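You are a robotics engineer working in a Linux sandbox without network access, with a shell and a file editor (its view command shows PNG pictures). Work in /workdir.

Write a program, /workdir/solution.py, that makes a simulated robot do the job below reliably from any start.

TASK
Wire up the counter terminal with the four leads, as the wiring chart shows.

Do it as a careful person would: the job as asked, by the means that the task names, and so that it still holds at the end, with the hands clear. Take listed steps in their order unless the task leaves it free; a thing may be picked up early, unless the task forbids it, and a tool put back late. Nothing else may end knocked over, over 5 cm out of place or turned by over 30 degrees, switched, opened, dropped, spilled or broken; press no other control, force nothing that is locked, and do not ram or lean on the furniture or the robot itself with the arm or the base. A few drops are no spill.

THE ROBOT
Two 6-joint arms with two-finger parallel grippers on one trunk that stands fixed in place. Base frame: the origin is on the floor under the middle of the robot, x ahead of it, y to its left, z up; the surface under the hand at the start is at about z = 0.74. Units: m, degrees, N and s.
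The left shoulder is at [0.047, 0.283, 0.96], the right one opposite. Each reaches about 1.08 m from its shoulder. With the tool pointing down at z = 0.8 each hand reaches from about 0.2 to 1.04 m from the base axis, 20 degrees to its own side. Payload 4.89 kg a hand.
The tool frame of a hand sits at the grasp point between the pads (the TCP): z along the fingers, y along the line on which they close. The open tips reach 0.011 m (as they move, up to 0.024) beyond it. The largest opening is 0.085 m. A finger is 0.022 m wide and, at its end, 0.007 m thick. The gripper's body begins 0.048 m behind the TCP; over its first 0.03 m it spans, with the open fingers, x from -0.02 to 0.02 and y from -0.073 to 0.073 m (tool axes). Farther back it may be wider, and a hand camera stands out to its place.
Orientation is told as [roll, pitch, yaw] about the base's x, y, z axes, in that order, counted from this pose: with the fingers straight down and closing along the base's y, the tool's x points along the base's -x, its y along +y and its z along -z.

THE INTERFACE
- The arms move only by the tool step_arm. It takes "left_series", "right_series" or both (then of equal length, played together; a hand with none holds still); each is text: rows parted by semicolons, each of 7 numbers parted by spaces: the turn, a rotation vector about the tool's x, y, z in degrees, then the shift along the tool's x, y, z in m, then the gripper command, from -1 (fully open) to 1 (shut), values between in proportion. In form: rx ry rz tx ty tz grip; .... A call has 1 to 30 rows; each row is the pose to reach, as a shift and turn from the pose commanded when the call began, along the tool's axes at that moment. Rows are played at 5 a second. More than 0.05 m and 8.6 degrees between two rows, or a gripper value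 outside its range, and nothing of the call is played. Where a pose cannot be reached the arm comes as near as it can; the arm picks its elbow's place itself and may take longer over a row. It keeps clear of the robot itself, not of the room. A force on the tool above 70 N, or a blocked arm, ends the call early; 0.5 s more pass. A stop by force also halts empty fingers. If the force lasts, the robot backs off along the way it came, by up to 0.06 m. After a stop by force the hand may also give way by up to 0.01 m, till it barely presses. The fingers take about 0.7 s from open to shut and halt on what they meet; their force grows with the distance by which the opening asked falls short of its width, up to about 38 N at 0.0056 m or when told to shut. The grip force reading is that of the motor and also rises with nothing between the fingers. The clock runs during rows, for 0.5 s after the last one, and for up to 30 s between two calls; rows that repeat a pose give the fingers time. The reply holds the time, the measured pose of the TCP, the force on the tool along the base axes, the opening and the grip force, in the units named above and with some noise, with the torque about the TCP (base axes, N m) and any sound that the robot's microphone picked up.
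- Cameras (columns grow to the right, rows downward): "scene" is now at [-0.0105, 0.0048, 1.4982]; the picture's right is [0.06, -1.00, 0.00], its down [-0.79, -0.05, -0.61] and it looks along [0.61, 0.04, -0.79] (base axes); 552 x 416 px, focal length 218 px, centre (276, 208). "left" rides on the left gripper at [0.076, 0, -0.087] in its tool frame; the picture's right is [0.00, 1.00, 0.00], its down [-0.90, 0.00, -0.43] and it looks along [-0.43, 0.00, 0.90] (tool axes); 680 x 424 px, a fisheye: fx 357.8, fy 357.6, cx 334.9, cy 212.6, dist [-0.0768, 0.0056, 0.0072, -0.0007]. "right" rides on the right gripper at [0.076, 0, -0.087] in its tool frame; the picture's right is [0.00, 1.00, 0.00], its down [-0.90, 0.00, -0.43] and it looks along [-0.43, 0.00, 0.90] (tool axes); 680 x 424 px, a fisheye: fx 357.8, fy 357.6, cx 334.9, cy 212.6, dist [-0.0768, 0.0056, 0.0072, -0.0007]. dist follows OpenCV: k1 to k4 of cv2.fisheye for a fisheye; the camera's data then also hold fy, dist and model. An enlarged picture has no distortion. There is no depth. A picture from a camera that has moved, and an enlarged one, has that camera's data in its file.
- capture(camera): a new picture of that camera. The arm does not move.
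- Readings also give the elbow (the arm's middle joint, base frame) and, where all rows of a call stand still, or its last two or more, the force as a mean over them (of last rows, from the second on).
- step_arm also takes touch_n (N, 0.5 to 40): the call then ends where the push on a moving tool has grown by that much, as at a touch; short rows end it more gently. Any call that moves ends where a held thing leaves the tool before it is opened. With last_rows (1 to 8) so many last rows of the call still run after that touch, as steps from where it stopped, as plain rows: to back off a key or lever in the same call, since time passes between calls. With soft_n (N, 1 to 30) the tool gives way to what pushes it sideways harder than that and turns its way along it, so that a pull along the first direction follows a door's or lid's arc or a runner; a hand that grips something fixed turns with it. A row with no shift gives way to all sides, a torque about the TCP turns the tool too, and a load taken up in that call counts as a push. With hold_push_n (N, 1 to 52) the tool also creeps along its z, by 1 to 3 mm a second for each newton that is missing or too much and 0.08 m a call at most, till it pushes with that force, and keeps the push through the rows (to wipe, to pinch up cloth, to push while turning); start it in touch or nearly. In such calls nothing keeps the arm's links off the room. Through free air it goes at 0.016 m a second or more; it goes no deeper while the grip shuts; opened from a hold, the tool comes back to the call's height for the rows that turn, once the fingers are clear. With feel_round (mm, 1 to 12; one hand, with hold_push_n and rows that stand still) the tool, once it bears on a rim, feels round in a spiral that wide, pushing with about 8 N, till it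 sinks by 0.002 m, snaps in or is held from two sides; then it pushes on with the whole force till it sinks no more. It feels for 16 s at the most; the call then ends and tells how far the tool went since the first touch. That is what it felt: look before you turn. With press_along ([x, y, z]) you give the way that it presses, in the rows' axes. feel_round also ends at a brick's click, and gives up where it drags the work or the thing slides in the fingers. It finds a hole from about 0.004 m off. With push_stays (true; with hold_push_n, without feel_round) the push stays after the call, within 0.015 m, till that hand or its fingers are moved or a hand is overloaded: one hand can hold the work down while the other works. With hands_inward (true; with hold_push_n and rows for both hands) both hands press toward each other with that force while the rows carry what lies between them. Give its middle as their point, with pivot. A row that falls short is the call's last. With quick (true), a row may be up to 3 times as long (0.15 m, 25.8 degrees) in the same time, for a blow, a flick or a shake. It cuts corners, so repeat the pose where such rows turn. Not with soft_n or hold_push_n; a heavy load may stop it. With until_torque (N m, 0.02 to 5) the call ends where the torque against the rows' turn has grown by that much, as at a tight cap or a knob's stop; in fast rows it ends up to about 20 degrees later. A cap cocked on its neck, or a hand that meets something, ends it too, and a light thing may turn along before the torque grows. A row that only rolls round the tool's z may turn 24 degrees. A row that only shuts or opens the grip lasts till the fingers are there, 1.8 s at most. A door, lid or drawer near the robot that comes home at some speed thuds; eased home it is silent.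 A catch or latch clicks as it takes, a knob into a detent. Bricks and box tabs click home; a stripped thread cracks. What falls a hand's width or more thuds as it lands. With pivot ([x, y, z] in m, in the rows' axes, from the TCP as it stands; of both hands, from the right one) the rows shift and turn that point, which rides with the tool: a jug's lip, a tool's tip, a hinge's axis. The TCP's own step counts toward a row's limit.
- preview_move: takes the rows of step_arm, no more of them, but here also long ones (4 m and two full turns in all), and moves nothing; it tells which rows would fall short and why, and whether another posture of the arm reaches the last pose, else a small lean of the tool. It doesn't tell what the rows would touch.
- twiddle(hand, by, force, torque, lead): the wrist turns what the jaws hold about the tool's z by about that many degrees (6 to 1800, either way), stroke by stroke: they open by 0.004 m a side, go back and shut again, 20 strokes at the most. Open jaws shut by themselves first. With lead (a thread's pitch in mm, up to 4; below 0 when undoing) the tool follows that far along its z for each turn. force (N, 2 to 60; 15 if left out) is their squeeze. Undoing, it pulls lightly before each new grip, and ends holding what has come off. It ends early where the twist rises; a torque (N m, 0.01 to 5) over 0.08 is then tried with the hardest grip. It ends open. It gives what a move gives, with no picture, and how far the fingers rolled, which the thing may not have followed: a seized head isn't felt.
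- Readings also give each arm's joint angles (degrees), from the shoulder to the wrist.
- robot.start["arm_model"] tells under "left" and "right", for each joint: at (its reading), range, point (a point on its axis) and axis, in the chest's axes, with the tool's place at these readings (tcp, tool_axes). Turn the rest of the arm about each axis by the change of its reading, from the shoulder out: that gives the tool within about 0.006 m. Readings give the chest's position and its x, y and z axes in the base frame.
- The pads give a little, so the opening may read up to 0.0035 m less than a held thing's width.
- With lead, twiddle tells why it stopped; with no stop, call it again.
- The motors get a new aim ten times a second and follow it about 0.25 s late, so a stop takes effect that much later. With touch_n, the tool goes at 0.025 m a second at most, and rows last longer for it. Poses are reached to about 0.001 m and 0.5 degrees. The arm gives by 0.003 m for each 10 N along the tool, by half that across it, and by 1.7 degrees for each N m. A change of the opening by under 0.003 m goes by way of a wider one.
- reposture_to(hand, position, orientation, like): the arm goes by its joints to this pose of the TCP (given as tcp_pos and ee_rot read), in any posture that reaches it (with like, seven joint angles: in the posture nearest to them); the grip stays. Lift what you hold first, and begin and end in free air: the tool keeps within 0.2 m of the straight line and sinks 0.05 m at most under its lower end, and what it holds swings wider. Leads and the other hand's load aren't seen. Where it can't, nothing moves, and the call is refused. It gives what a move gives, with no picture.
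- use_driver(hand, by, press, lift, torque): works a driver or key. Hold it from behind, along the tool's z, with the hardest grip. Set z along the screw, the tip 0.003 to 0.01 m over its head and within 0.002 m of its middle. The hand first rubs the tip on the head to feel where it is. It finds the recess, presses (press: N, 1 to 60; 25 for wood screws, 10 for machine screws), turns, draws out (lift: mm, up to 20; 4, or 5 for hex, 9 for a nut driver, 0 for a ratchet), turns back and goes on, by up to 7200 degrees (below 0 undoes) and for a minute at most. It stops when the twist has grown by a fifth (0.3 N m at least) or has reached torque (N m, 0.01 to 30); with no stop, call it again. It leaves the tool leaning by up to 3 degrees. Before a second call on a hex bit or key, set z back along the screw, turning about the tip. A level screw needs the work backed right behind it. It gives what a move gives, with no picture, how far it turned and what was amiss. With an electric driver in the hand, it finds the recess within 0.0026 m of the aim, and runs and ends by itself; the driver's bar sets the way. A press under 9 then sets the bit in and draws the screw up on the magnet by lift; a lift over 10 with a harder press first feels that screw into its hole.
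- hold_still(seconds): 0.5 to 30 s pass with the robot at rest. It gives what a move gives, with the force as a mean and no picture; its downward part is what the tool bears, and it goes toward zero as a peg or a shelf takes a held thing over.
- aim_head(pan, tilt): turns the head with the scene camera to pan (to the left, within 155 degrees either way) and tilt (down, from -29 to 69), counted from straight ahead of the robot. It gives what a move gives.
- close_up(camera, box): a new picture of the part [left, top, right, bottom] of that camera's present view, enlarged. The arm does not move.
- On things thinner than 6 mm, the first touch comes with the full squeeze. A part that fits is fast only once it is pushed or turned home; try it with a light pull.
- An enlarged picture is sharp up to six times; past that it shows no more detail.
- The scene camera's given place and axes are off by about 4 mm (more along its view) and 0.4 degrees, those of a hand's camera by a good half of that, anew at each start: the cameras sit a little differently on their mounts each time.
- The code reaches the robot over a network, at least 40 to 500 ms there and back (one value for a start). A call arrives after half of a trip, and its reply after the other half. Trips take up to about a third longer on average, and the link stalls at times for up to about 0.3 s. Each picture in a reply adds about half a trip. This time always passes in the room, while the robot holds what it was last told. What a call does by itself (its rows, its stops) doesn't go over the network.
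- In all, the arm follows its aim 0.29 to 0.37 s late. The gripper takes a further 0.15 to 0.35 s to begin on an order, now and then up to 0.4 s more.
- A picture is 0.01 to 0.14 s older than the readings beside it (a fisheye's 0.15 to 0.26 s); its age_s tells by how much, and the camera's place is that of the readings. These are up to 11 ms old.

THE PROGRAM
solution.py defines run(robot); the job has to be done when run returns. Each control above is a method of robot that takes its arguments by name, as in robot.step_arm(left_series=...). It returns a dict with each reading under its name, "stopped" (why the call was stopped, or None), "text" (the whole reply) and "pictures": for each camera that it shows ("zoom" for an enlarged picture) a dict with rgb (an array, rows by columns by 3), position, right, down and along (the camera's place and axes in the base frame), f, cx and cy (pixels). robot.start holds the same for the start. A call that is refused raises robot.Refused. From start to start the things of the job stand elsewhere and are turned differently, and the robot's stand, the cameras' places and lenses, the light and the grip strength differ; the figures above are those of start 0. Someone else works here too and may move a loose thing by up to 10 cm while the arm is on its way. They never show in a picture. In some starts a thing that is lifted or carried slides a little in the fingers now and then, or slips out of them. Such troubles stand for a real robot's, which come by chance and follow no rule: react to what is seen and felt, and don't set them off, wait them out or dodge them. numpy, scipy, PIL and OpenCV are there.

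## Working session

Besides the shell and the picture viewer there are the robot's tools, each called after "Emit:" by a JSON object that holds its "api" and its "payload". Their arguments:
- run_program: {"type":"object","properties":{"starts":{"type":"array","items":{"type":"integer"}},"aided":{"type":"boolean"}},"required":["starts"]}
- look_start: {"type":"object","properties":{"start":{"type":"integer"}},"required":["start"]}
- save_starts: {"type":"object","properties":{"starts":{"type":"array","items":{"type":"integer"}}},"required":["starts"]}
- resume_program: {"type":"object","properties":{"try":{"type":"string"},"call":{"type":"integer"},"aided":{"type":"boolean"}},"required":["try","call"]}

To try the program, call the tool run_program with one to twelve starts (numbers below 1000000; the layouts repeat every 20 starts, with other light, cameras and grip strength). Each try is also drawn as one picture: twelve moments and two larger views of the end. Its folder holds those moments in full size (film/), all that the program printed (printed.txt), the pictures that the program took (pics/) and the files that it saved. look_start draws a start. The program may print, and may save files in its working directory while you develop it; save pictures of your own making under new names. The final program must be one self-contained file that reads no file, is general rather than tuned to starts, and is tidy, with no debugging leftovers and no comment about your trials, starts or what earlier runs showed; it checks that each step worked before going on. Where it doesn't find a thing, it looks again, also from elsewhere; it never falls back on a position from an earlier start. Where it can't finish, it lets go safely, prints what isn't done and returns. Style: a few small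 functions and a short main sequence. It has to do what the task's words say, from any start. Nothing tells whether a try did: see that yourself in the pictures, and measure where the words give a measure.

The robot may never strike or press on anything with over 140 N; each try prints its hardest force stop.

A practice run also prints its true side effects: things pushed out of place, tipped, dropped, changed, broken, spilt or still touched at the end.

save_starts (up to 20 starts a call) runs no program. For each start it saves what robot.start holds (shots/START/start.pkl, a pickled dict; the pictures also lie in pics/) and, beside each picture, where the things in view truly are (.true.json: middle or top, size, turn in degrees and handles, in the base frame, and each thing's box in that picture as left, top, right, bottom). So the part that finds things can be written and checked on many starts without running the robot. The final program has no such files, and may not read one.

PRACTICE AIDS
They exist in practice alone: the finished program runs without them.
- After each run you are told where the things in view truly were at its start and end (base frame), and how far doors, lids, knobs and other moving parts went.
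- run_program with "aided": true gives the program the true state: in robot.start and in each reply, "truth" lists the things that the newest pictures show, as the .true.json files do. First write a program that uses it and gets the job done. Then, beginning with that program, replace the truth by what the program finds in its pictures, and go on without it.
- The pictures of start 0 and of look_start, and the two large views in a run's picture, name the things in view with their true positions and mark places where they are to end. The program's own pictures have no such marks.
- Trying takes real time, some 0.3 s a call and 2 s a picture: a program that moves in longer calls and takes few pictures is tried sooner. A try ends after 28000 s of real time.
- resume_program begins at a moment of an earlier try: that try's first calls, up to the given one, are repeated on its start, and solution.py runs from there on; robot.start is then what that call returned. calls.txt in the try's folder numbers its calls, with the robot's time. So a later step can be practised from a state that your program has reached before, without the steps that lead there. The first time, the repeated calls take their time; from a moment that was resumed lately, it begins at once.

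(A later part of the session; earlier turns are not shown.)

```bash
_wrap(None, 'first_in_reach', lambda r, arm, g: _log('  grasp', len(g), r and (_f(r.pose), round(float(r.opening), 3), round(float(r.cost), 1))))
_wrap(Fitter, 'search', lambda r, *a: _log('search', len(_V) - 1, [(p.colour, _f(p.pose[[0, 1, 2, 5]]), round(float(p.score), 2)) for p in r[0]]))
_wrap(Fitter, 'choose', lambda r, *a: _log('CHOOSE', r[0].colour, _f(r[0].pose), r[1], a[0].failures))
_wrap(Fitter, 'pick', lambda r, s, *a: _log('  picked', _f(r.pose), 'w', s.arm.width, s.arm.reply[s.arm.side + '_grip_force']))
_wrap(Fitter, 'insert', lambda r, s, held, name: _log('  insert', name, r, _f(s.arm.error(s.offer(held, name, -SHAPES[held.colour].tip)))))
_wrap(Fitter, 'is_home', lambda r, s, name: _log('  home', name, r))
_wrap(Arm, 'grip', lambda r, s, o: o == 0 and _log('  shut', s.width, _f(pose_of(s.hand))))
for _n in ('draw_out', 'lay_down', 'recover'):
    _wrap(Fitter, _n, before=lambda *a, _n=_n, **k: _log('  ' + _n.upper()), after=lambda r, s, *a, **k: _log('   ended at', _f(s.arm.aim)))
_wrap(Fitter, 'measure_held')
_run = run
def run(robot):
    spy = _Spy(robot); t = _time.time(); c = _time.process_time()
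    try: _run(spy)
    except Exception: _log(_tb.format_exc()); _print('CRASH', _tb.format_exc()[-400:])
    spy.capture(camera='scene')
    ok = sum(any(np.linalg.norm(M[:3, 3] - seat(n)[:3]) < 0.003 for M, h in _true(col)) for col in CHART for n in CHART[col])
    _log('RESULT', ok if _S['truth'] else '?', 'real %.0f cpu %.0f' % (_time.time() - t, _time.process_time() - c))
    _pk.dump(_V, open('views.pkl', 'wb'))
E
cat > build.py <<'E'
open('solution.py','w').write(open('core.py').read()+open('dev/harness.py').read())
E
python3 build.py
cat > dev/t1.py <<'E'
import sys; sys.path.insert(0,'.')
from core import *
import core,pickle,json,time
from dev.rows import ROWS
np.set_printoptions(precision=3,suppress=True,linewidth=200)
def mk(pic,hand,frame=np.eye(4)):
    g=np.eye(4);g[:3]=np.stack([pic[k] for k in("right","down","along","position")],1)
    return View(pic,frame@hand,np.linalg.inv(hand)@g)
for n in range(20):
    S=pickle.load(open(f'survey/{n}.pkl','rb'))
    F=np.linalg.inv(matrix(pose(*ROWS[n],0.74)))
    if n<3:
        t=time.time();v=mk(S['z_left3'],np.eye(4));r=find_row(v);s=sight_sockets(v,r);print(r,len(s),adjust(r,[s,[]])[0],time.time()-t)
    T={}
    for c in('scene','left','right'):
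        for t in json.load(open(f'shots/{n}/pics/000_{c}.true.json'))['things']:
            if 'plug' in t['name']:T[tuple(t['centre'])]=t
    o=[]
    for h,sg in(('left',1),('right',-1)):
        v=mk(S['topz_'+h],matrix(pose(0.58,sg*0.17,1.05,pitch=10)),F)
        P=Plan(v,[-0.2,sg*0.17-ROWS[n][1]],(0.3,0.32),0.006)
        for c in LEADS_OF_HAND[h]:
            for p in P.plugs(c):
                t=min([t for t in T.values() if c in t['name']],key=lambda t:np.linalg.norm(apply(F,t['centre'])-p.pose[:3]))
                o.append('%s %.2f %.0f/%.0f g%d'%(c[:3],p.score,1000*np.linalg.norm(apply(F,t['centre'])-p.pose[:3]),wrap(t['yaw']+90-p.pose[5]),len(plug_grasps(p,P,set()))))
    print(n,' | '.join(o))
t=time.time();print(fit_plug([v],p,pose(0.002,0.002,0.001,heading=6)),time.time()-t)
t=time.time();path=P.trace(p);print(path[::10],len(cable_grasps(path,P,p.colour,set())),time.time()-t)
E
python3 dev/t1.py
```

```text
[ 0.732  0.002  0.74   0.     0.    -0.5  ] 5 [0.735 0.001 0.739 0.    0.    0.289] 4.602839708328247
0 blu 0.93 3/-6 g4 | bla 0.98 5/-2 g100 | bla 0.97 6/-2 g100 | bla 0.70 28/-2 g100 | bla 0.69 229/-162 g100 | bla 0.66 28/-2 g100 | bla 0.65 179/8 g100 | bla 0.63 137/-12 g100 | bla 0.63 222/178 g100 | bla 0.62 98/8 g100 | bla 0.62 59/-172 g100 | bla 0.60 74/8 g100 | bla 0.59 110/-2 g100 | bla 0.59 190/8 g100 | bla 0.58 156/-172 g100 | red 0.98 2/-3 g40 | whi 0.95 2/-6 g52 | whi 0.91 4/4 g100
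[ 0.782 -0.001  0.74   0.     0.    -0.5  ] 5 [ 0.782 -0.001  0.74   0.     0.    -0.137] 4.549987077713013
1 blu 1.00 3/-4 g68 | bla 0.97 3/6 g100 | bla 0.97 4/-4 g100 | bla 0.65 28/-4 g100 | bla 0.63 29/-174 g100 | bla 0.63 190/176 g100 | bla 0.62 79/176 g100 | bla 0.62 118/-4 g100 | bla 0.61 104/176 g100 | bla 0.61 230/-164 g100 | bla 0.61 228/176 g84 | bla 0.61 135/-174 g100 | bla 0.60 191/6 g100 | bla 0.59 159/-174 g100 | bla 0.59 71/-174 g100 | red 1.00 5/-1 g0 | red 0.99 5/-1 g0 | whi 0.99 6/1 g100 | whi 0.95 4/1 g100
[0.728 0.001 0.74  0.    0.    0.5  ] 5 [ 0.728  0.001  0.74   0.     0.    -0.003] 4.712725400924683
2 blu 1.00 3/-3 g43 | bla 0.99 2/0 g100 | bla 0.97 3/5 g100 | bla 0.65 229/-170 g36 | bla 0.64 176/170 g100 | bla 0.63 28/170 g100 | bla 0.62 69/175 g100 | bla 0.61 141/-10 g100 | bla 0.60 163/-165 g68 | bla 0.59 98/10 g100 | bla 0.59 133/15 g100 | bla 0.58 232/-175 g20 | bla 0.58 101/15 g100 | bla 0.58 32/-175 g100 | red 1.00 6/3 g12 | red 0.99 6/3 g12 | whi 0.98 4/-4 g76 | whi 0.96 5/-4 g92
3 bla 0.71 195/7 g100 | bla 0.69 228/-173 g100 | bla 0.65 163/-13 g100 | bla 0.64 231/167 g84 | bla 0.63 198/-3 g100 | bla 0.62 65/-13 g100 | bla 0.60 130/-23 g100 | whi 0.98 6/-3 g100 | whi 0.96 5/-3 g100
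4 blu 1.00 4/-1 g98 | blu 0.84 12/-1 g66 | bla 0.95 7/-4 g100 | bla 0.93 6/-4 g92 | bla 0.69 30/-4 g100 | bla 0.67 29/-4 g100 | bla 0.64 232/-164 g100 | bla 0.63 177/6 g100 | bla 0.62 144/-14 g100 | bla 0.62 60/-174 g100 | bla 0.61 227/176 g84 | bla 0.61 100/176 g100 | bla 0.61 79/176 g100 | bla 0.60 191/6 g100 | bla 0.59 158/-174 g100 | bla 0.59 117/-4 g100 | red 1.00 1/0 g15 | red 0.99 2/0 g19 | whi 0.99 2/-1 g92 | whi 0.99 2/-1 g92
5 blu 0.99 7/2 g100 | bla 0.97 4/-4 g100 | bla 0.94 6/6 g92 | bla 0.68 25/-4 g100 | bla 0.67 227/-164 g100 | bla 0.64 195/16 g100 | bla 0.63 129/-174 g100 | bla 0.62 164/166 g100 | bla 0.62 27/-4 g100 | bla 0.62 56/-174 g100 | bla 0.61 225/176 g92 | bla 0.61 99/176 g100 | bla 0.61 76/176 g100 | bla 0.60 189/6 g100 | bla 0.59 157/-174 g100 | bla 0.58 114/-4 g100 | red 0.99 6/-3 g20 | red 0.99 4/-3 g20 | whi 0.96 8/6 g20 | whi 0.94 6/-4 g100
6 blu 1.00 2/-2 g36 | bla 0.99 3/1 g100 | bla 0.98 4/1 g100 | bla 0.62 225/-169 g100 | bla 0.61 29/1 g100 | bla 0.61 224/-179 g36 | bla 0.60 156/-9 g24 | bla 0.60 184/11 g100 | bla 0.59 129/-9 g100 | bla 0.59 28/171 g100 | bla 0.59 188/171 g0 | bla 0.58 112/-169 g100 | bla 0.58 60/171 g100 | red 0.98 1/-3 g52 | whi 0.97 4/6 g51 | whi 0.63 68/66 g76
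7 blu 1.00 5/-2 g85 | blu 1.00 5/-2 g100 | bla 0.97 5/1 g100 | bla 0.96 6/1 g92 | bla 0.76 28/1 g100 | bla 0.72 29/1 g100 | bla 0.71 225/-169 g100 | bla 0.68 179/171 g100 | bla 0.67 59/171 g100 | bla 0.67 134/-9 g100 | bla 0.65 223/-179 g100 | bla 0.64 60/171 g100 | bla 0.61 98/11 g100 | bla 0.61 192/171 g100 | bla 0.61 161/-9 g100 | bla 0.59 113/-169 g100 | red 1.00 4/1 g20 | red 1.00 3/1 g4 | whi 0.96 5/3 g100 | whi 0.95 6/3 g100
8 blu 1.00 2/0 g100 | blu 0.94 8/0 g66 | bla 0.97 2/4 g100 | bla 0.97 2/4 g100 | bla 0.66 228/-166 g100 | bla 0.64 190/14 g100 | bla 0.61 220/-176 g100 | bla 0.61 136/-176 g100 | bla 0.60 44/174 g100 | bla 0.60 74/174 g100 | bla 0.59 96/174 g100 | bla 0.59 163/-176 g100 | bla 0.59 31/-176 g100 | bla 0.56 118/-6 g100 | red 0.99 3/5 g20 | red 0.98 2/5 g20 | whi 0.95 3/-1 g100 | whi 0.95 3/-1 g100
9 blu 1.00 1/-2 g62 | bla 0.99 1/0 g100 | bla 0.99 2/0 g100 | bla 0.63 225/-170 g100 | bla 0.61 130/-10 g100 | bla 0.61 224/-180 g100 | bla 0.60 186/10 g100 | bla 0.59 29/170 g100 | bla 0.58 156/-10 g100 | bla 0.57 30/170 g100 | bla 0.57 191/170 g100 | bla 0.57 82/10 g100 | bla 0.56 113/-170 g100 | red 1.00 4/4 g48 | whi 1.00 5/1 g100 | whi 0.99 4/1 g100
10 bla 0.98 2/1 g100 | bla 0.97 2/1 g100 | bla 0.63 29/1 g100 | bla 0.63 186/11 g100 | bla 0.62 226/-169 g100 | bla 0.61 136/-9 g100 | bla 0.61 29/-169 g100 | bla 0.61 225/-179 g100 | bla 0.59 86/11 g100 | bla 0.58 100/11 g100 | bla 0.58 159/-9 g100 | bla 0.58 115/-169 g100 | bla 0.57 60/171 g100 | bla 0.57 192/171 g100 | whi 0.99 6/1 g100 | whi 0.97 5/-3 g92
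11 blu 0.96 2/4 g44 | bla 0.96 2/2 g92 | bla 0.73 84/162 g0 | bla 0.72 53/172 g60 | bla 0.66 213/-178 g100 | bla 0.64 182/162 g100 | bla 0.59 137/-28 g36 | whi 0.98 4/0 g100 | whi 0.97 8/0 g100
12 blu 1.00 1/-2 g52 | blu 0.98 0/3 g100 | bla 0.99 1/-1 g100 | bla 0.98 1/0 g100 | bla 0.67 220/169 g100 | bla 0.64 219/179 g100 | bla 0.64 118/-11 g100 | bla 0.61 150/-11 g52 | bla 0.60 190/169 g100 | bla 0.60 45/170 g100 | bla 0.60 71/9 g100 | bla 0.59 30/-171 g100 | bla 0.58 160/159 g100 | bla 0.58 108/-1 g52 | bla 0.58 185/-11 g84 | red 1.00 2/1 g12 | red 1.00 2/1 g12 | whi 1.00 3/1 g100 | whi 0.99 3/1 g100
13 bla 0.99 5/0 g100 | bla 0.99 5/0 g100 | bla 0.63 225/-180 g100 | bla 0.62 174/170 g100 | bla 0.62 134/-10 g100 | bla 0.62 224/-170 g100 | bla 0.60 26/0 g100 | bla 0.58 26/-170 g100 | bla 0.58 81/10 g100 | bla 0.58 113/-170 g100 | bla 0.57 98/10 g100 | bla 0.55 160/-10 g100 | bla 0.55 193/170 g100 | red 1.00 1/2 g0 | red 1.00 1/2 g4 | whi 0.94 4/6 g100 | whi 0.93 5/-4 g100
14 blu 1.00 3/-4 g74 | blu 0.99 4/-4 g18 | bla 0.97 1/0 g100 | bla 0.97 1/0 g100 | bla 0.66 227/-170 g100 | bla 0.66 31/0 g100 | bla 0.62 168/-170 g0 | bla 0.62 187/10 g100 | bla 0.62 227/-180 g100 | bla 0.61 134/-10 g100 | bla 0.58 31/0 g100 | bla 0.57 82/10 g100 | bla 0.56 165/-10 g100 | bla 0.56 102/10 g100 | bla 0.56 115/-170 g100 | bla 0.56 195/170 g100 | bla 0.56 62/170 g100 | red 1.00 2/-1 g89 | whi 0.98 1/-2 g100 | whi 0.97 1/-2 g100
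15 blu 0.73 1/-8 g100 | bla 0.98 0/-5 g100 | bla 0.98 2/-5 g100 | bla 0.66 83/175 g100 | bla 0.64 117/-5 g100 | bla 0.63 195/15 g100 | bla 0.62 229/-165 g100 | bla 0.62 226/175 g84 | bla 0.62 159/-175 g100 | bla 0.62 48/-175 g100 | bla 0.61 130/-175 g100 | bla 0.61 191/5 g100 | bla 0.58 99/175 g100 | bla 0.58 164/165 g100 | bla 0.57 48/-175 g100
16 blu 0.99 1/-2 g100 | blu 0.99 2/-2 g100 | bla 0.98 3/2 g100 | bla 0.98 4/2 g100 | bla 0.69 27/2 g100 | bla 0.65 236/-158 g84 | bla 0.64 191/12 g100 | bla 0.63 28/-168 g84 | bla 0.62 127/-8 g100 | bla 0.62 57/172 g100 | bla 0.62 222/-178 g100 | bla 0.60 63/172 g0 | bla 0.60 154/-8 g100 | bla 0.59 94/172 g100 | bla 0.58 191/172 g100 | bla 0.58 159/2 g100 | red 0.99 5/-3 g91 | whi 0.95 2/1 g19 | whi 0.70 3/1 g98
17 blu 0.96 5/4 g44 | blu 0.71 14/1 g63 | blu 0.60 166/1 g52 | bla 0.99 4/2 g100 | bla 0.99 4/4 g100 | bla 0.64 187/174 g36 | bla 0.63 238/-158 g52 | bla 0.62 158/-178 g36 | bla 0.62 133/-176 g100 | bla 0.60 27/174 g100 | bla 0.60 28/172 g100 | bla 0.59 98/174 g100 | bla 0.59 217/172 g20 | bla 0.58 123/-8 g100 | bla 0.57 59/174 g100 | red 1.00 4/3 g13 | red 1.00 4/3 g20 | whi 0.95 4/-4 g100 | whi 0.95 3/-4 g44
18 blu 0.98 5/2 g85 | blu 0.92 5/2 g29 | bla 0.99 1/-3 g100 | bla 0.97 1/-3 g100 | bla 0.66 222/-173 g100 | bla 0.65 179/7 g100 | bla 0.64 127/-173 g100 | bla 0.61 194/7 g100 | bla 0.61 97/7 g100 | bla 0.60 51/-173 g100 | bla 0.60 226/177 g100 | bla 0.60 47/-173 g100 | bla 0.59 127/-173 g100 | bla 0.59 157/-173 g100 | bla 0.58 85/177 g100 | red 1.00 3/1 g84 | red 1.00 1/0 g36 | whi 1.00 4/0 g92 | whi 0.99 6/0 g92
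19 blu 0.99 6/-5 g92 | blu 0.97 5/-5 g100 | bla 0.99 4/1 g100 | bla 0.99 4/1 g100 | bla 0.71 231/-159 g84 | bla 0.67 219/-179 g100 | bla 0.65 184/11 g100 | bla 0.63 126/-9 g100 | bla 0.61 44/171 g100 | bla 0.60 152/-9 g100 | bla 0.60 188/171 g100 | bla 0.59 43/171 g100 | bla 0.56 108/-169 g100 | bla 0.56 78/11 g100 | bla 0.56 93/11 g100 | red 1.00 4/4 g14 | red 0.70 7/24 g18 | whi 0.97 4/-3 g100 | whi 0.94 4/-3 g100
Plug(colour='white', pose=array([-0.186, -0.072,  0.005,  0.   ,  0.   , 96.119]), on_side=False, score=np.float32(0.58485484)) 0.10703396797180176
[[-0.183 -0.099]
 [-0.178 -0.148]
 [-0.174 -0.198]
 [-0.163 -0.247]
 [-0.161 -0.297]
 [-0.182 -0.335]
 [-0.211 -0.301]] 310 0.18745899200439453
```

```bash
cd /workdir && ls && wc -l core.py dev/*.py build.py
```

```text
build.py
core.py
dev
mont.py
pics
runs
shots
show.py
solution.py
start0
survey
v
  913 core.py
   31 dev/base.py
   19 dev/cam.py
   27 dev/col.py
   64 dev/geo.py
   83 dev/harness.py
    1 dev/rows.py
   28 dev/t1.py
   13 dev/zoom.py
    1 build.py
 1180 total
```

```bash
cd /workdir && sed -n 1,420p core.py
```

```text
"""Wire up the counter terminal with its four leads, as the wiring chart shows.

The hand cameras find the row of sockets and are calibrated on it. From then on all places are in
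the row's frame: the origin lies on the table under the terminal's VIDEO socket, x points into the
devices, y to the left and z up. A pose is [x, y, z, pitch, roll, heading] in m and degrees; with
zero angles a plug lies flat and faces the devices, and a hand points down with its camera behind.
"""
from collections import namedtuple
from itertools import product

import cv2
import numpy as np
from scipy import ndimage
from scipy.optimize import least_squares
from scipy.spatial.transform import Rotation

# The wiring chart: the left and the right socket of each lead.
CHART = {
    "blue": ("router LAN", "terminal NET"),
    "black": ("battery 12 V", "terminal DC IN"),
    "red": ("terminal VIDEO", "screen VIDEO"),
    "white": ("terminal PRINT", "printer USB"),
}
LEADS_OF_HAND = {"left": ("blue", "black"), "right": ("red", "white")}

# Each socket's place along the row, the plug that fits, and its device's shade against its plate.
Socket = namedtuple("Socket", "y colour shade")
SOCKETS = {
    "battery 24 V": Socket(0.383, "black", 0.2),
    "battery 12 V": Socket(0.327, "black", 0.2),
    "router LAN": Socket(0.235, "blue", 1.15),
    "router WAN": Socket(0.175, "blue", 1.15),
    "terminal DC IN": Socket(0.088, "black", 0.5),
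    "terminal NET": Socket(0.044, "blue", 0.5),
    "terminal VIDEO": Socket(0.0, "red", 0.5),
    "terminal SCAN": Socket(-0.044, "white", 0.5),
    "terminal PRINT": Socket(-0.088, "white", 0.5),
    "screen VIDEO": Socket(-0.2, "red", 0.2),
    "printer USB": Socket(-0.335, "white", 1.15),
}
SOCKET_Z = 0.04
PLATE = (0.023, 0.018)
TABLE_Z = 0.74

# A plug is a box with rounded edges, with a metal tip before it and a cable boot behind it.
Shape = namedtuple("Shape", "width height rounding tip tip_width tip_height")
SHAPES = {
    "black": Shape(0.013, 0.013, 0.0035, 0.010, 0.0055, 0.0055),
    "blue": Shape(0.015, 0.014, 0.0015, 0.013, 0.0117, 0.008),
    "red": Shape(0.020, 0.012, 0.0015, 0.009, 0.014, 0.0045),
    "white": Shape(0.017, 0.012, 0.0015, 0.009, 0.012, 0.0045),
}
BODY, BOOT, CABLE, CABLE_LENGTH = 0.03, 0.012, 0.004, 0.43

CAMERA = np.array([-0.076, 0.0, 0.087])  # in the hand's frame, as is all that follows
CAMERA_PITCH = 25.5
FINGERTIP = 0.024
PAD = 0.022
OPEN = 0.085
LEAN = -20.0  # the pitch of a hand that plugs in, which keeps it clear of the devices
TRAVEL_Z = 0.15

Plug = namedtuple("Plug", "colour pose on_side score")
Grasp = namedtuple("Grasp", "pose opening cost")


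class Trouble(Exception):
    """A step did not work; the hand has to let go and look again."""


# ---------------------------------------------------------------- geometry

def pose(x=0.0, y=0.0, z=0.0, pitch=0.0, roll=0.0, heading=0.0):
    return np.array([x, y, z, pitch, roll, heading], float)


def matrix(poses):
    """4 x 4 matrix of a pose, or one for each of many."""
    poses = np.asarray(poses, float)
    result = np.tile(np.eye(4), poses.shape[:-1] + (1, 1))
    result[..., :3, :3] = Rotation.from_euler("yxz", poses[..., 3:], degrees=True).as_matrix()
    result[..., :3, 3] = poses[..., :3]
    return result


def pose_of(frame):
    return np.r_[frame[:3, 3], Rotation.from_matrix(frame[:3, :3]).as_euler("yxz", degrees=True)]


def apply(frame, points):
    return np.asarray(points) @ frame[:3, :3].T + frame[:3, 3]


def placed(local, at, pitch=0.0, roll=0.0, heading=0.0):
    """The pose with these angles that brings its own point `local` to the place `at`."""
    result = pose(0, 0, 0, pitch, roll, heading)
    result[:3] = np.asarray(at) - apply(matrix(result), local)
    return result


def grid(xs, ys, zs):
    return np.stack(np.meshgrid(xs, ys, zs, indexing="ij"), -1).squeeze()


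def wrap(angle):
    return (angle + 180) % 360 - 180


def bearing(vector):
    return np.degrees(np.arctan2(vector[1], vector[0]))


def direction(heading):
    return np.stack([np.cos(np.radians(heading)), np.sin(np.radians(heading))], -1)


def ramp(value, zero, one):
    return np.clip((value - zero) / (one - zero), 0, 1)


# ---------------------------------------------------------------- arms and cameras

class View:
    """An enlarged picture of a hand's camera."""

    def __init__(self, picture, hand, lens):
        self.rgb = np.ascontiguousarray(picture["rgb"])
        self.focal = picture["f"]
        self.centre = np.array([picture["cx"], picture["cy"]]) - 0.5
        self.hand, self.lens = hand, lens
        self.eye = (hand @ lens)[:3, 3]

    def project(self, points, mount=np.eye(4)):
        seen = apply(np.linalg.inv(self.hand @ mount @ self.lens), points)
        return self.centre + self.focal * seen[..., :2] / np.maximum(seen[..., 2:], 0.02)

    def sample(self, points, image=None):
        image = self.rgb if image is None else image
        return cv2.remap(image, self.project(points).astype(np.float32), None, cv2.INTER_LINEAR,
                         borderMode=cv2.BORDER_REPLICATE)

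    def shows(self, points):
        """Which points are in the picture and pass below the open fingers."""
        pixels = self.project(points)
        ray = apply(np.linalg.inv(self.hand), points) - CAMERA
        inside = np.all((pixels > 0) & (pixels < np.array(self.rgb.shape[1::-1]) - 1), -1)
        return inside & (ray[..., 0] < -0.62 * ray[..., 2])


class Arm:
    """One arm, moved by poses in the row's frame."""

    def __init__(self, robot, side):
        self.robot, self.side = robot, side
        self.sign = 1 if side == "left" else -1
        self.frame = np.eye(4)  # takes places from the base frame to the row's
        self.mount = np.eye(4)  # the camera's offset on its mount
        self.reply = robot.start
        self.opening = OPEN
        self.aim = pose_of(self.hand)

    @property
    def hand(self):
        measured = np.eye(4)
        angles = self.reply[self.side + "_ee_rot"]
        measured[:3, :3] = Rotation.from_euler("xyz", angles, degrees=True).as_matrix()
        measured[:3, 3] = self.reply[self.side + "_tcp_pos"]
        return self.frame @ measured

    @property
    def width(self):
        return self.reply[self.side + "_width"]

    def error(self, wanted):
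        error = pose_of(self.hand) - wanted
        error[3:] = wrap(error[3:])
        return error

    def resync(self):
        self.aim = self.aim + self.error(self.aim)

    def series(self, poses):
        """The rows that lead through these poses, as an argument for step_arm."""
        flip = np.array([-1, 1, -1])
        rows = []
        for step in np.linalg.inv(matrix(self.aim)) @ matrix(poses):
            turn = Rotation.from_matrix(step[:3, :3]).as_rotvec(degrees=True)
            row = [*turn * flip, *step[:3, 3] * flip, 1 - 2 * self.opening / OPEN]
            rows.append(" ".join(f"{value:.5f}" for value in row))
        return {self.side + "_series": "; ".join(rows)}

    def play(self, poses, **options):
        """One call of step_arm. Returns why it was stopped, or None."""
        self.reply = self.robot.step_arm(**self.series(poses), **options)
        start, self.aim = self.aim, np.array(poses[-1])
        stopped = self.reply["stopped"]
        if stopped:
            self.aim = (start + self.aim) / 2
        if stopped or np.any(np.abs(self.error(self.aim)) > [0.004] * 3 + [1.5] * 3):
            self.resync()
        return stopped

    def move(self, *waypoints, step=0.04, settle=0, **options):
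        """Go straight from waypoint to waypoint. Returns whether a touch ended the move."""
        poses = [self.aim]
        for goal in waypoints:
            way = goal - poses[-1]
            rows = max(np.linalg.norm(way[:3]) / step, np.abs(way[3:]).sum() / 8, 1)
            poses += list(np.linspace(poses[-1], goal, int(np.ceil(rows)) + 1)[1:])
        poses = poses[1:] + poses[-1:] * settle
        for first in range(0, len(poses), 20):
            stopped = self.play(poses[first:first + 20], **options)
            if stopped and "as was asked" in stopped:
                return True
            if stopped:
                raise Trouble(stopped)
        if np.any(np.abs(self.error(poses[-1])) > [0.008] * 3 + [3] * 3):
            raise Trouble(f"the {self.side} hand fell short of its goal")
        return False

    def trim(self, goal):
        """Take out what the last move left of an error."""
        for _ in range(3):
            error = self.error(goal)
            error[np.abs(error) < [0.0006] * 3 + [0.4] * 3] = 0
            if not error.any():
                break
            self.play([self.aim - error] * 2)
            self.aim = np.array(goal)

    def travel(self, goal, opening=OPEN):
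        """Go to the goal with an empty hand, over the top of the devices."""
        over = [np.r_[end[:2], max(end[2], TRAVEL_Z), end[3:]] for end in (self.aim, goal)]
        if self.aim[2] < TRAVEL_Z - 0.005:
            self.move(over[0], step=0.02)
        self.opening = opening
        self.move(over[1], goal, settle=3)

    def grip(self, opening):
        self.opening = opening
        self.play([self.aim] * 3)

    def reaches(self, *goals):
        way = [*np.linspace(self.aim, goals[0], 9)[1:], *goals[1:]]
        return "fall short" not in self.robot.preview_move(**self.series(way))["text"]

    def park(self):
        self.travel(pose_of(self.frame @ matrix(pose(0.42, 0.52 * self.sign, 1.1))))

    def look(self, point, spread):
        """An enlarged picture that reaches about `spread` degrees to each side of the point."""
        camera = self.robot.start["pictures"][self.side]
        size = np.array(camera["rgb"].shape[1::-1])
        axes = self.hand @ matrix(pose(*CAMERA, pitch=-CAMERA_PITCH))
        down, right, back = apply(np.linalg.inv(axes), point)
        off_axis = np.array([right, down]) / max(np.hypot(right, down), 1e-9)
        angle = np.arctan2(np.hypot(right, down), -back)
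        middle = [camera["cx"], camera["cy"]] + camera["f"] * angle * off_axis
        middle = np.clip(middle, 20, size - 20)
        half = np.minimum(camera["f"] * np.radians(spread), np.minimum(middle, size - middle))
        box = [int(value) for value in np.r_[middle - half, middle + half]]
        picture = self.robot.close_up(camera=self.side, box=box)["pictures"]["zoom"]
        given = np.eye(4)
        given[:3] = np.stack([picture[key] for key in ("right", "down", "along", "position")], 1)
        return View(picture, self.hand, self.mount @ np.linalg.inv(self.hand) @ self.frame @ given)

    def look_from(self, eye, point, spread, **angles):
        self.travel(placed(CAMERA, eye, **angles))
        return self.look(point, spread)


# ---------------------------------------------------------------- the row of sockets

def socket_match(view, row, socket, reach, pixel):
    """How much the row's front looks like this socket, up to `reach` (y, z) from its place."""
    def front(half_y, half_z):
        ys, zs = (np.arange(-round(half / pixel), round(half / pixel) + 1) * pixel
                  for half in (half_y, half_z))
        return grid([0.0], ys, zs)

    _, y, z = np.abs(np.moveaxis(front(0.014, 0.011), -1, 0))
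    shape = SHAPES[socket.colour]
    plate = np.maximum(y - PLATE[0] / 2, z - PLATE[1] / 2)
    hole = np.maximum(y - shape.tip_width / 2, z - shape.tip_height / 2)
    if socket.colour == "black":
        hole = np.hypot(y, z) - shape.tip_width / 2
    edge = (pixel / 2, -pixel / 2)
    template = (1 - socket.shade) * ramp(plate, *edge) - ramp(hole - 0.0005, *edge)
    points = front(0.014 + reach[0], 0.011 + reach[1]) + [0, socket.y, SOCKET_Z]
    grey = view.sample(apply(row, points)).mean(2)
    grey += 2 * (np.indices(grey.shape).sum(0) % 2)  # so that a blank patch matches nothing
    return cv2.matchTemplate(np.float32(grey), np.float32(template), cv2.TM_CCOEFF_NORMED)


def find_row(view):
    """The row's rough pose in the base frame, or None if the picture does not show it."""
    xs, ys = np.arange(0.56, 1.0, 0.002), np.arange(-300, 301) / 1000
    matches = []
    for socket in SOCKETS.values():
        match = [socket_match(view, matrix(pose(x, 0, TABLE_Z)), socket, (0.3, 0), 0.001)
                 for x in xs]
        match = ndimage.maximum_filter(np.squeeze(match) ** 3, 5)
        matches.append(ndimage.gaussian_filter(match, 1))
    best, found = 2.5, None
    for heading in np.arange(-20, 20.1, 0.5):
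        cos, sin = direction(heading)
        total = sum(ndimage.shift(match, (socket.y * sin / 0.002, socket.y * (1 - cos) / 0.001),
                                  order=0) for match, socket in zip(matches, SOCKETS.values()))
        if total.max() > best:
            i, j = np.unravel_index(total.argmax(), total.shape)
            best, found = total.max(), pose(xs[i], ys[j], TABLE_Z, heading=heading)
    return found


def sight_sockets(view, row):
    """(view, place in the row, pixel) of each socket that the picture shows clearly."""
    pixel, reach, sightings = 0.0002, 0.012, []
    for socket in SOCKETS.values():
        match = socket_match(view, matrix(row), socket, (reach, reach), pixel)
        i, j = np.unravel_index(match[1:-1, 1:-1].argmax(), np.subtract(match.shape, 2))
        if match[i + 1, j + 1] < max(0.85, match.max()):
            continue
        peak = [(low - high) / (2 * (low - 2 * top + high))
                for low, top, high in (match[i:i + 3, j + 1], match[i + 1, j:j + 3])]
        place = np.array([0, socket.y, SOCKET_Z])
        seen = place + np.r_[0, (np.add([i, j], peak) + 1) * pixel - reach]
        sightings.append((view, place, view.project(apply(matrix(row), seen))))
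    return sightings


def adjust(row, sightings):
    """The row's pose and the cameras' offsets that best explain each hand's sightings."""
    def unpack(values):
        mounts = [matrix(placed(CAMERA, CAMERA + offset[:3] / 1000, *offset[3:] / 10))
                  for offset in values[4:].reshape(-1, 6)]
        return row + pose(*values[:3] / 1000, heading=values[3] / 10), mounts

    def misfit(values):
        moved, mounts = unpack(values)
        frame = matrix(moved)
        errors = [(view.project(apply(frame, place), mount) - pixel) / 0.5
                  for mount, seen in zip(mounts, sightings) for view, place, pixel in seen]
        return np.concatenate(errors + [values[:4] / 20, values[4:] / 2])

    start = np.zeros(4 + 6 * len(sightings))
    return unpack(least_squares(misfit, start, loss="soft_l1", f_scale=2).x)


def survey(arms):
    """Find the row, calibrate both cameras on it and put both arms into its frame."""
    for arm in arms:
        arm.park()
    for x, y in ((0.42, 0.0), (0.54, 0.0), (0.42, 0.2), (0.42, -0.2), (0.3, 0.0)):
        row = find_row(arms[0].look_from([x, y, 0.98], [x + 0.35, y, 0.78], 33, pitch=-38))
        if row is not None:
            break
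    else:
        raise Trouble("the row of sockets was not found")
    sightings = [[] for _ in arms]
    for arm, seen in zip(arms, sightings):
        for y, distance, height, pitch, roll, heading in (
                (0.02, 0.24, 0.17, -42, 0, 0), (0.0, 0.15, 0.16, -27, 0, 0),
                (0.02, 0.25, 0.17, -42, 0, -40), (0.04, 0.22, 0.17, -35, 0, 35),
                (0.04, 0.22, 0.21, -25, -25, 0), (0.28, 0.24, 0.17, -42, 0, 0)):
            target = np.array([0, y * arm.sign, SOCKET_Z])
            eye = np.r_[target[:2] - distance * direction(heading * arm.sign), height]
            hand = placed(CAMERA, eye, pitch, roll * arm.sign, heading * arm.sign)
            arm.travel(pose_of(matrix(row) @ matrix(hand)))
            seen += sight_sockets(arm.look(apply(matrix(row), target), 27), row)
            row, mounts = adjust(row, sightings)
        arm.park()
    if min(map(len, sightings)) < 10:
        raise Trouble("too few sockets were seen")
    for arm, mount in zip(arms, mounts):
        arm.frame, arm.mount = np.linalg.inv(matrix(row)), mount
        arm.aim = pose_of(arm.frame @ matrix(arm.aim))


# ---------------------------------------------------------------- leads on the table

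class Plan:
    """The table from above, a millimetre a cell, with how much each cell has each lead's colour."""

    def __init__(self, view, middle, half, level=0.01):
        xs = np.arange(middle[0] - half[0], min(middle[0] + half[0], -0.002), 0.001)
        ys = np.arange(middle[1] - half[1], middle[1] + half[1], 0.001)
        self.points = grid(xs, ys, [level])
        self.seen = view.shows(self.points)
        rgb = view.sample(self.points)
        table = np.where(self.seen[..., None], rgb, np.median(rgb[self.seen], 0)).astype(np.uint8)
        table = ndimage.median_filter(table[::4, ::4], (19, 19, 1), mode="reflect")
        table = cv2.resize(np.float32(table), rgb.shape[1::-1])
        smooth = cv2.GaussianBlur(np.float32(rgb), (0, 0), 0.6)
        red, green, blue = np.moveaxis(np.log((smooth + 5) / (table + 5)), -1, 0) * self.seen
        light = (red + green + blue) / 3
        grey = ramp(blue - red, 0.55, 0.35) * ramp(red - green, 0.2, 0.08)
        self.colour = {
            "red": ramp(red - green, 0.15, 0.45),
            "blue": ramp(blue - red, 0.35, 0.7),
            "black": ramp(light, -0.25, -0.45) * grey,
            "white": ramp(blue - red, 0.04, 0.12) * ramp(light, -0.12, 0.05) * grey,
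        }
        self.clutter = np.maximum.reduce(list(self.colour.values()))
        disc = cv2.getStructuringElement(cv2.MORPH_ELLIPSE, (11, 11))
        self.bulky = cv2.morphologyEx(self.clutter, cv2.MORPH_OPEN, disc)

    def at(self, layer, points):
        cells = (np.asarray(points)[..., :2] - self.points[0, 0, :2]) * 1000
        return ndimage.map_coordinates(layer, np.moveaxis(cells, -1, 0), order=1)

    def plugs(self, colour):
        """Whatever looks like a plug of this colour, the likeliest first."""
        shape = SHAPES[colour]
        x, y = np.mgrid[-40:41, -40:41] / 1000
        headings, scores = np.arange(-180, 180, 10), []
        for cos, sin in direction(headings):
            along, across = x * cos + y * sin, np.abs(y * cos - x * sin)
            beside = across - shape.width / 2
            parts = ((0.7, (np.abs(along) < 0.014) & (beside < -0.0015)),
                     (0.3, (np.abs(along + 0.026) < 0.01) & (across < 0.0016)),
```

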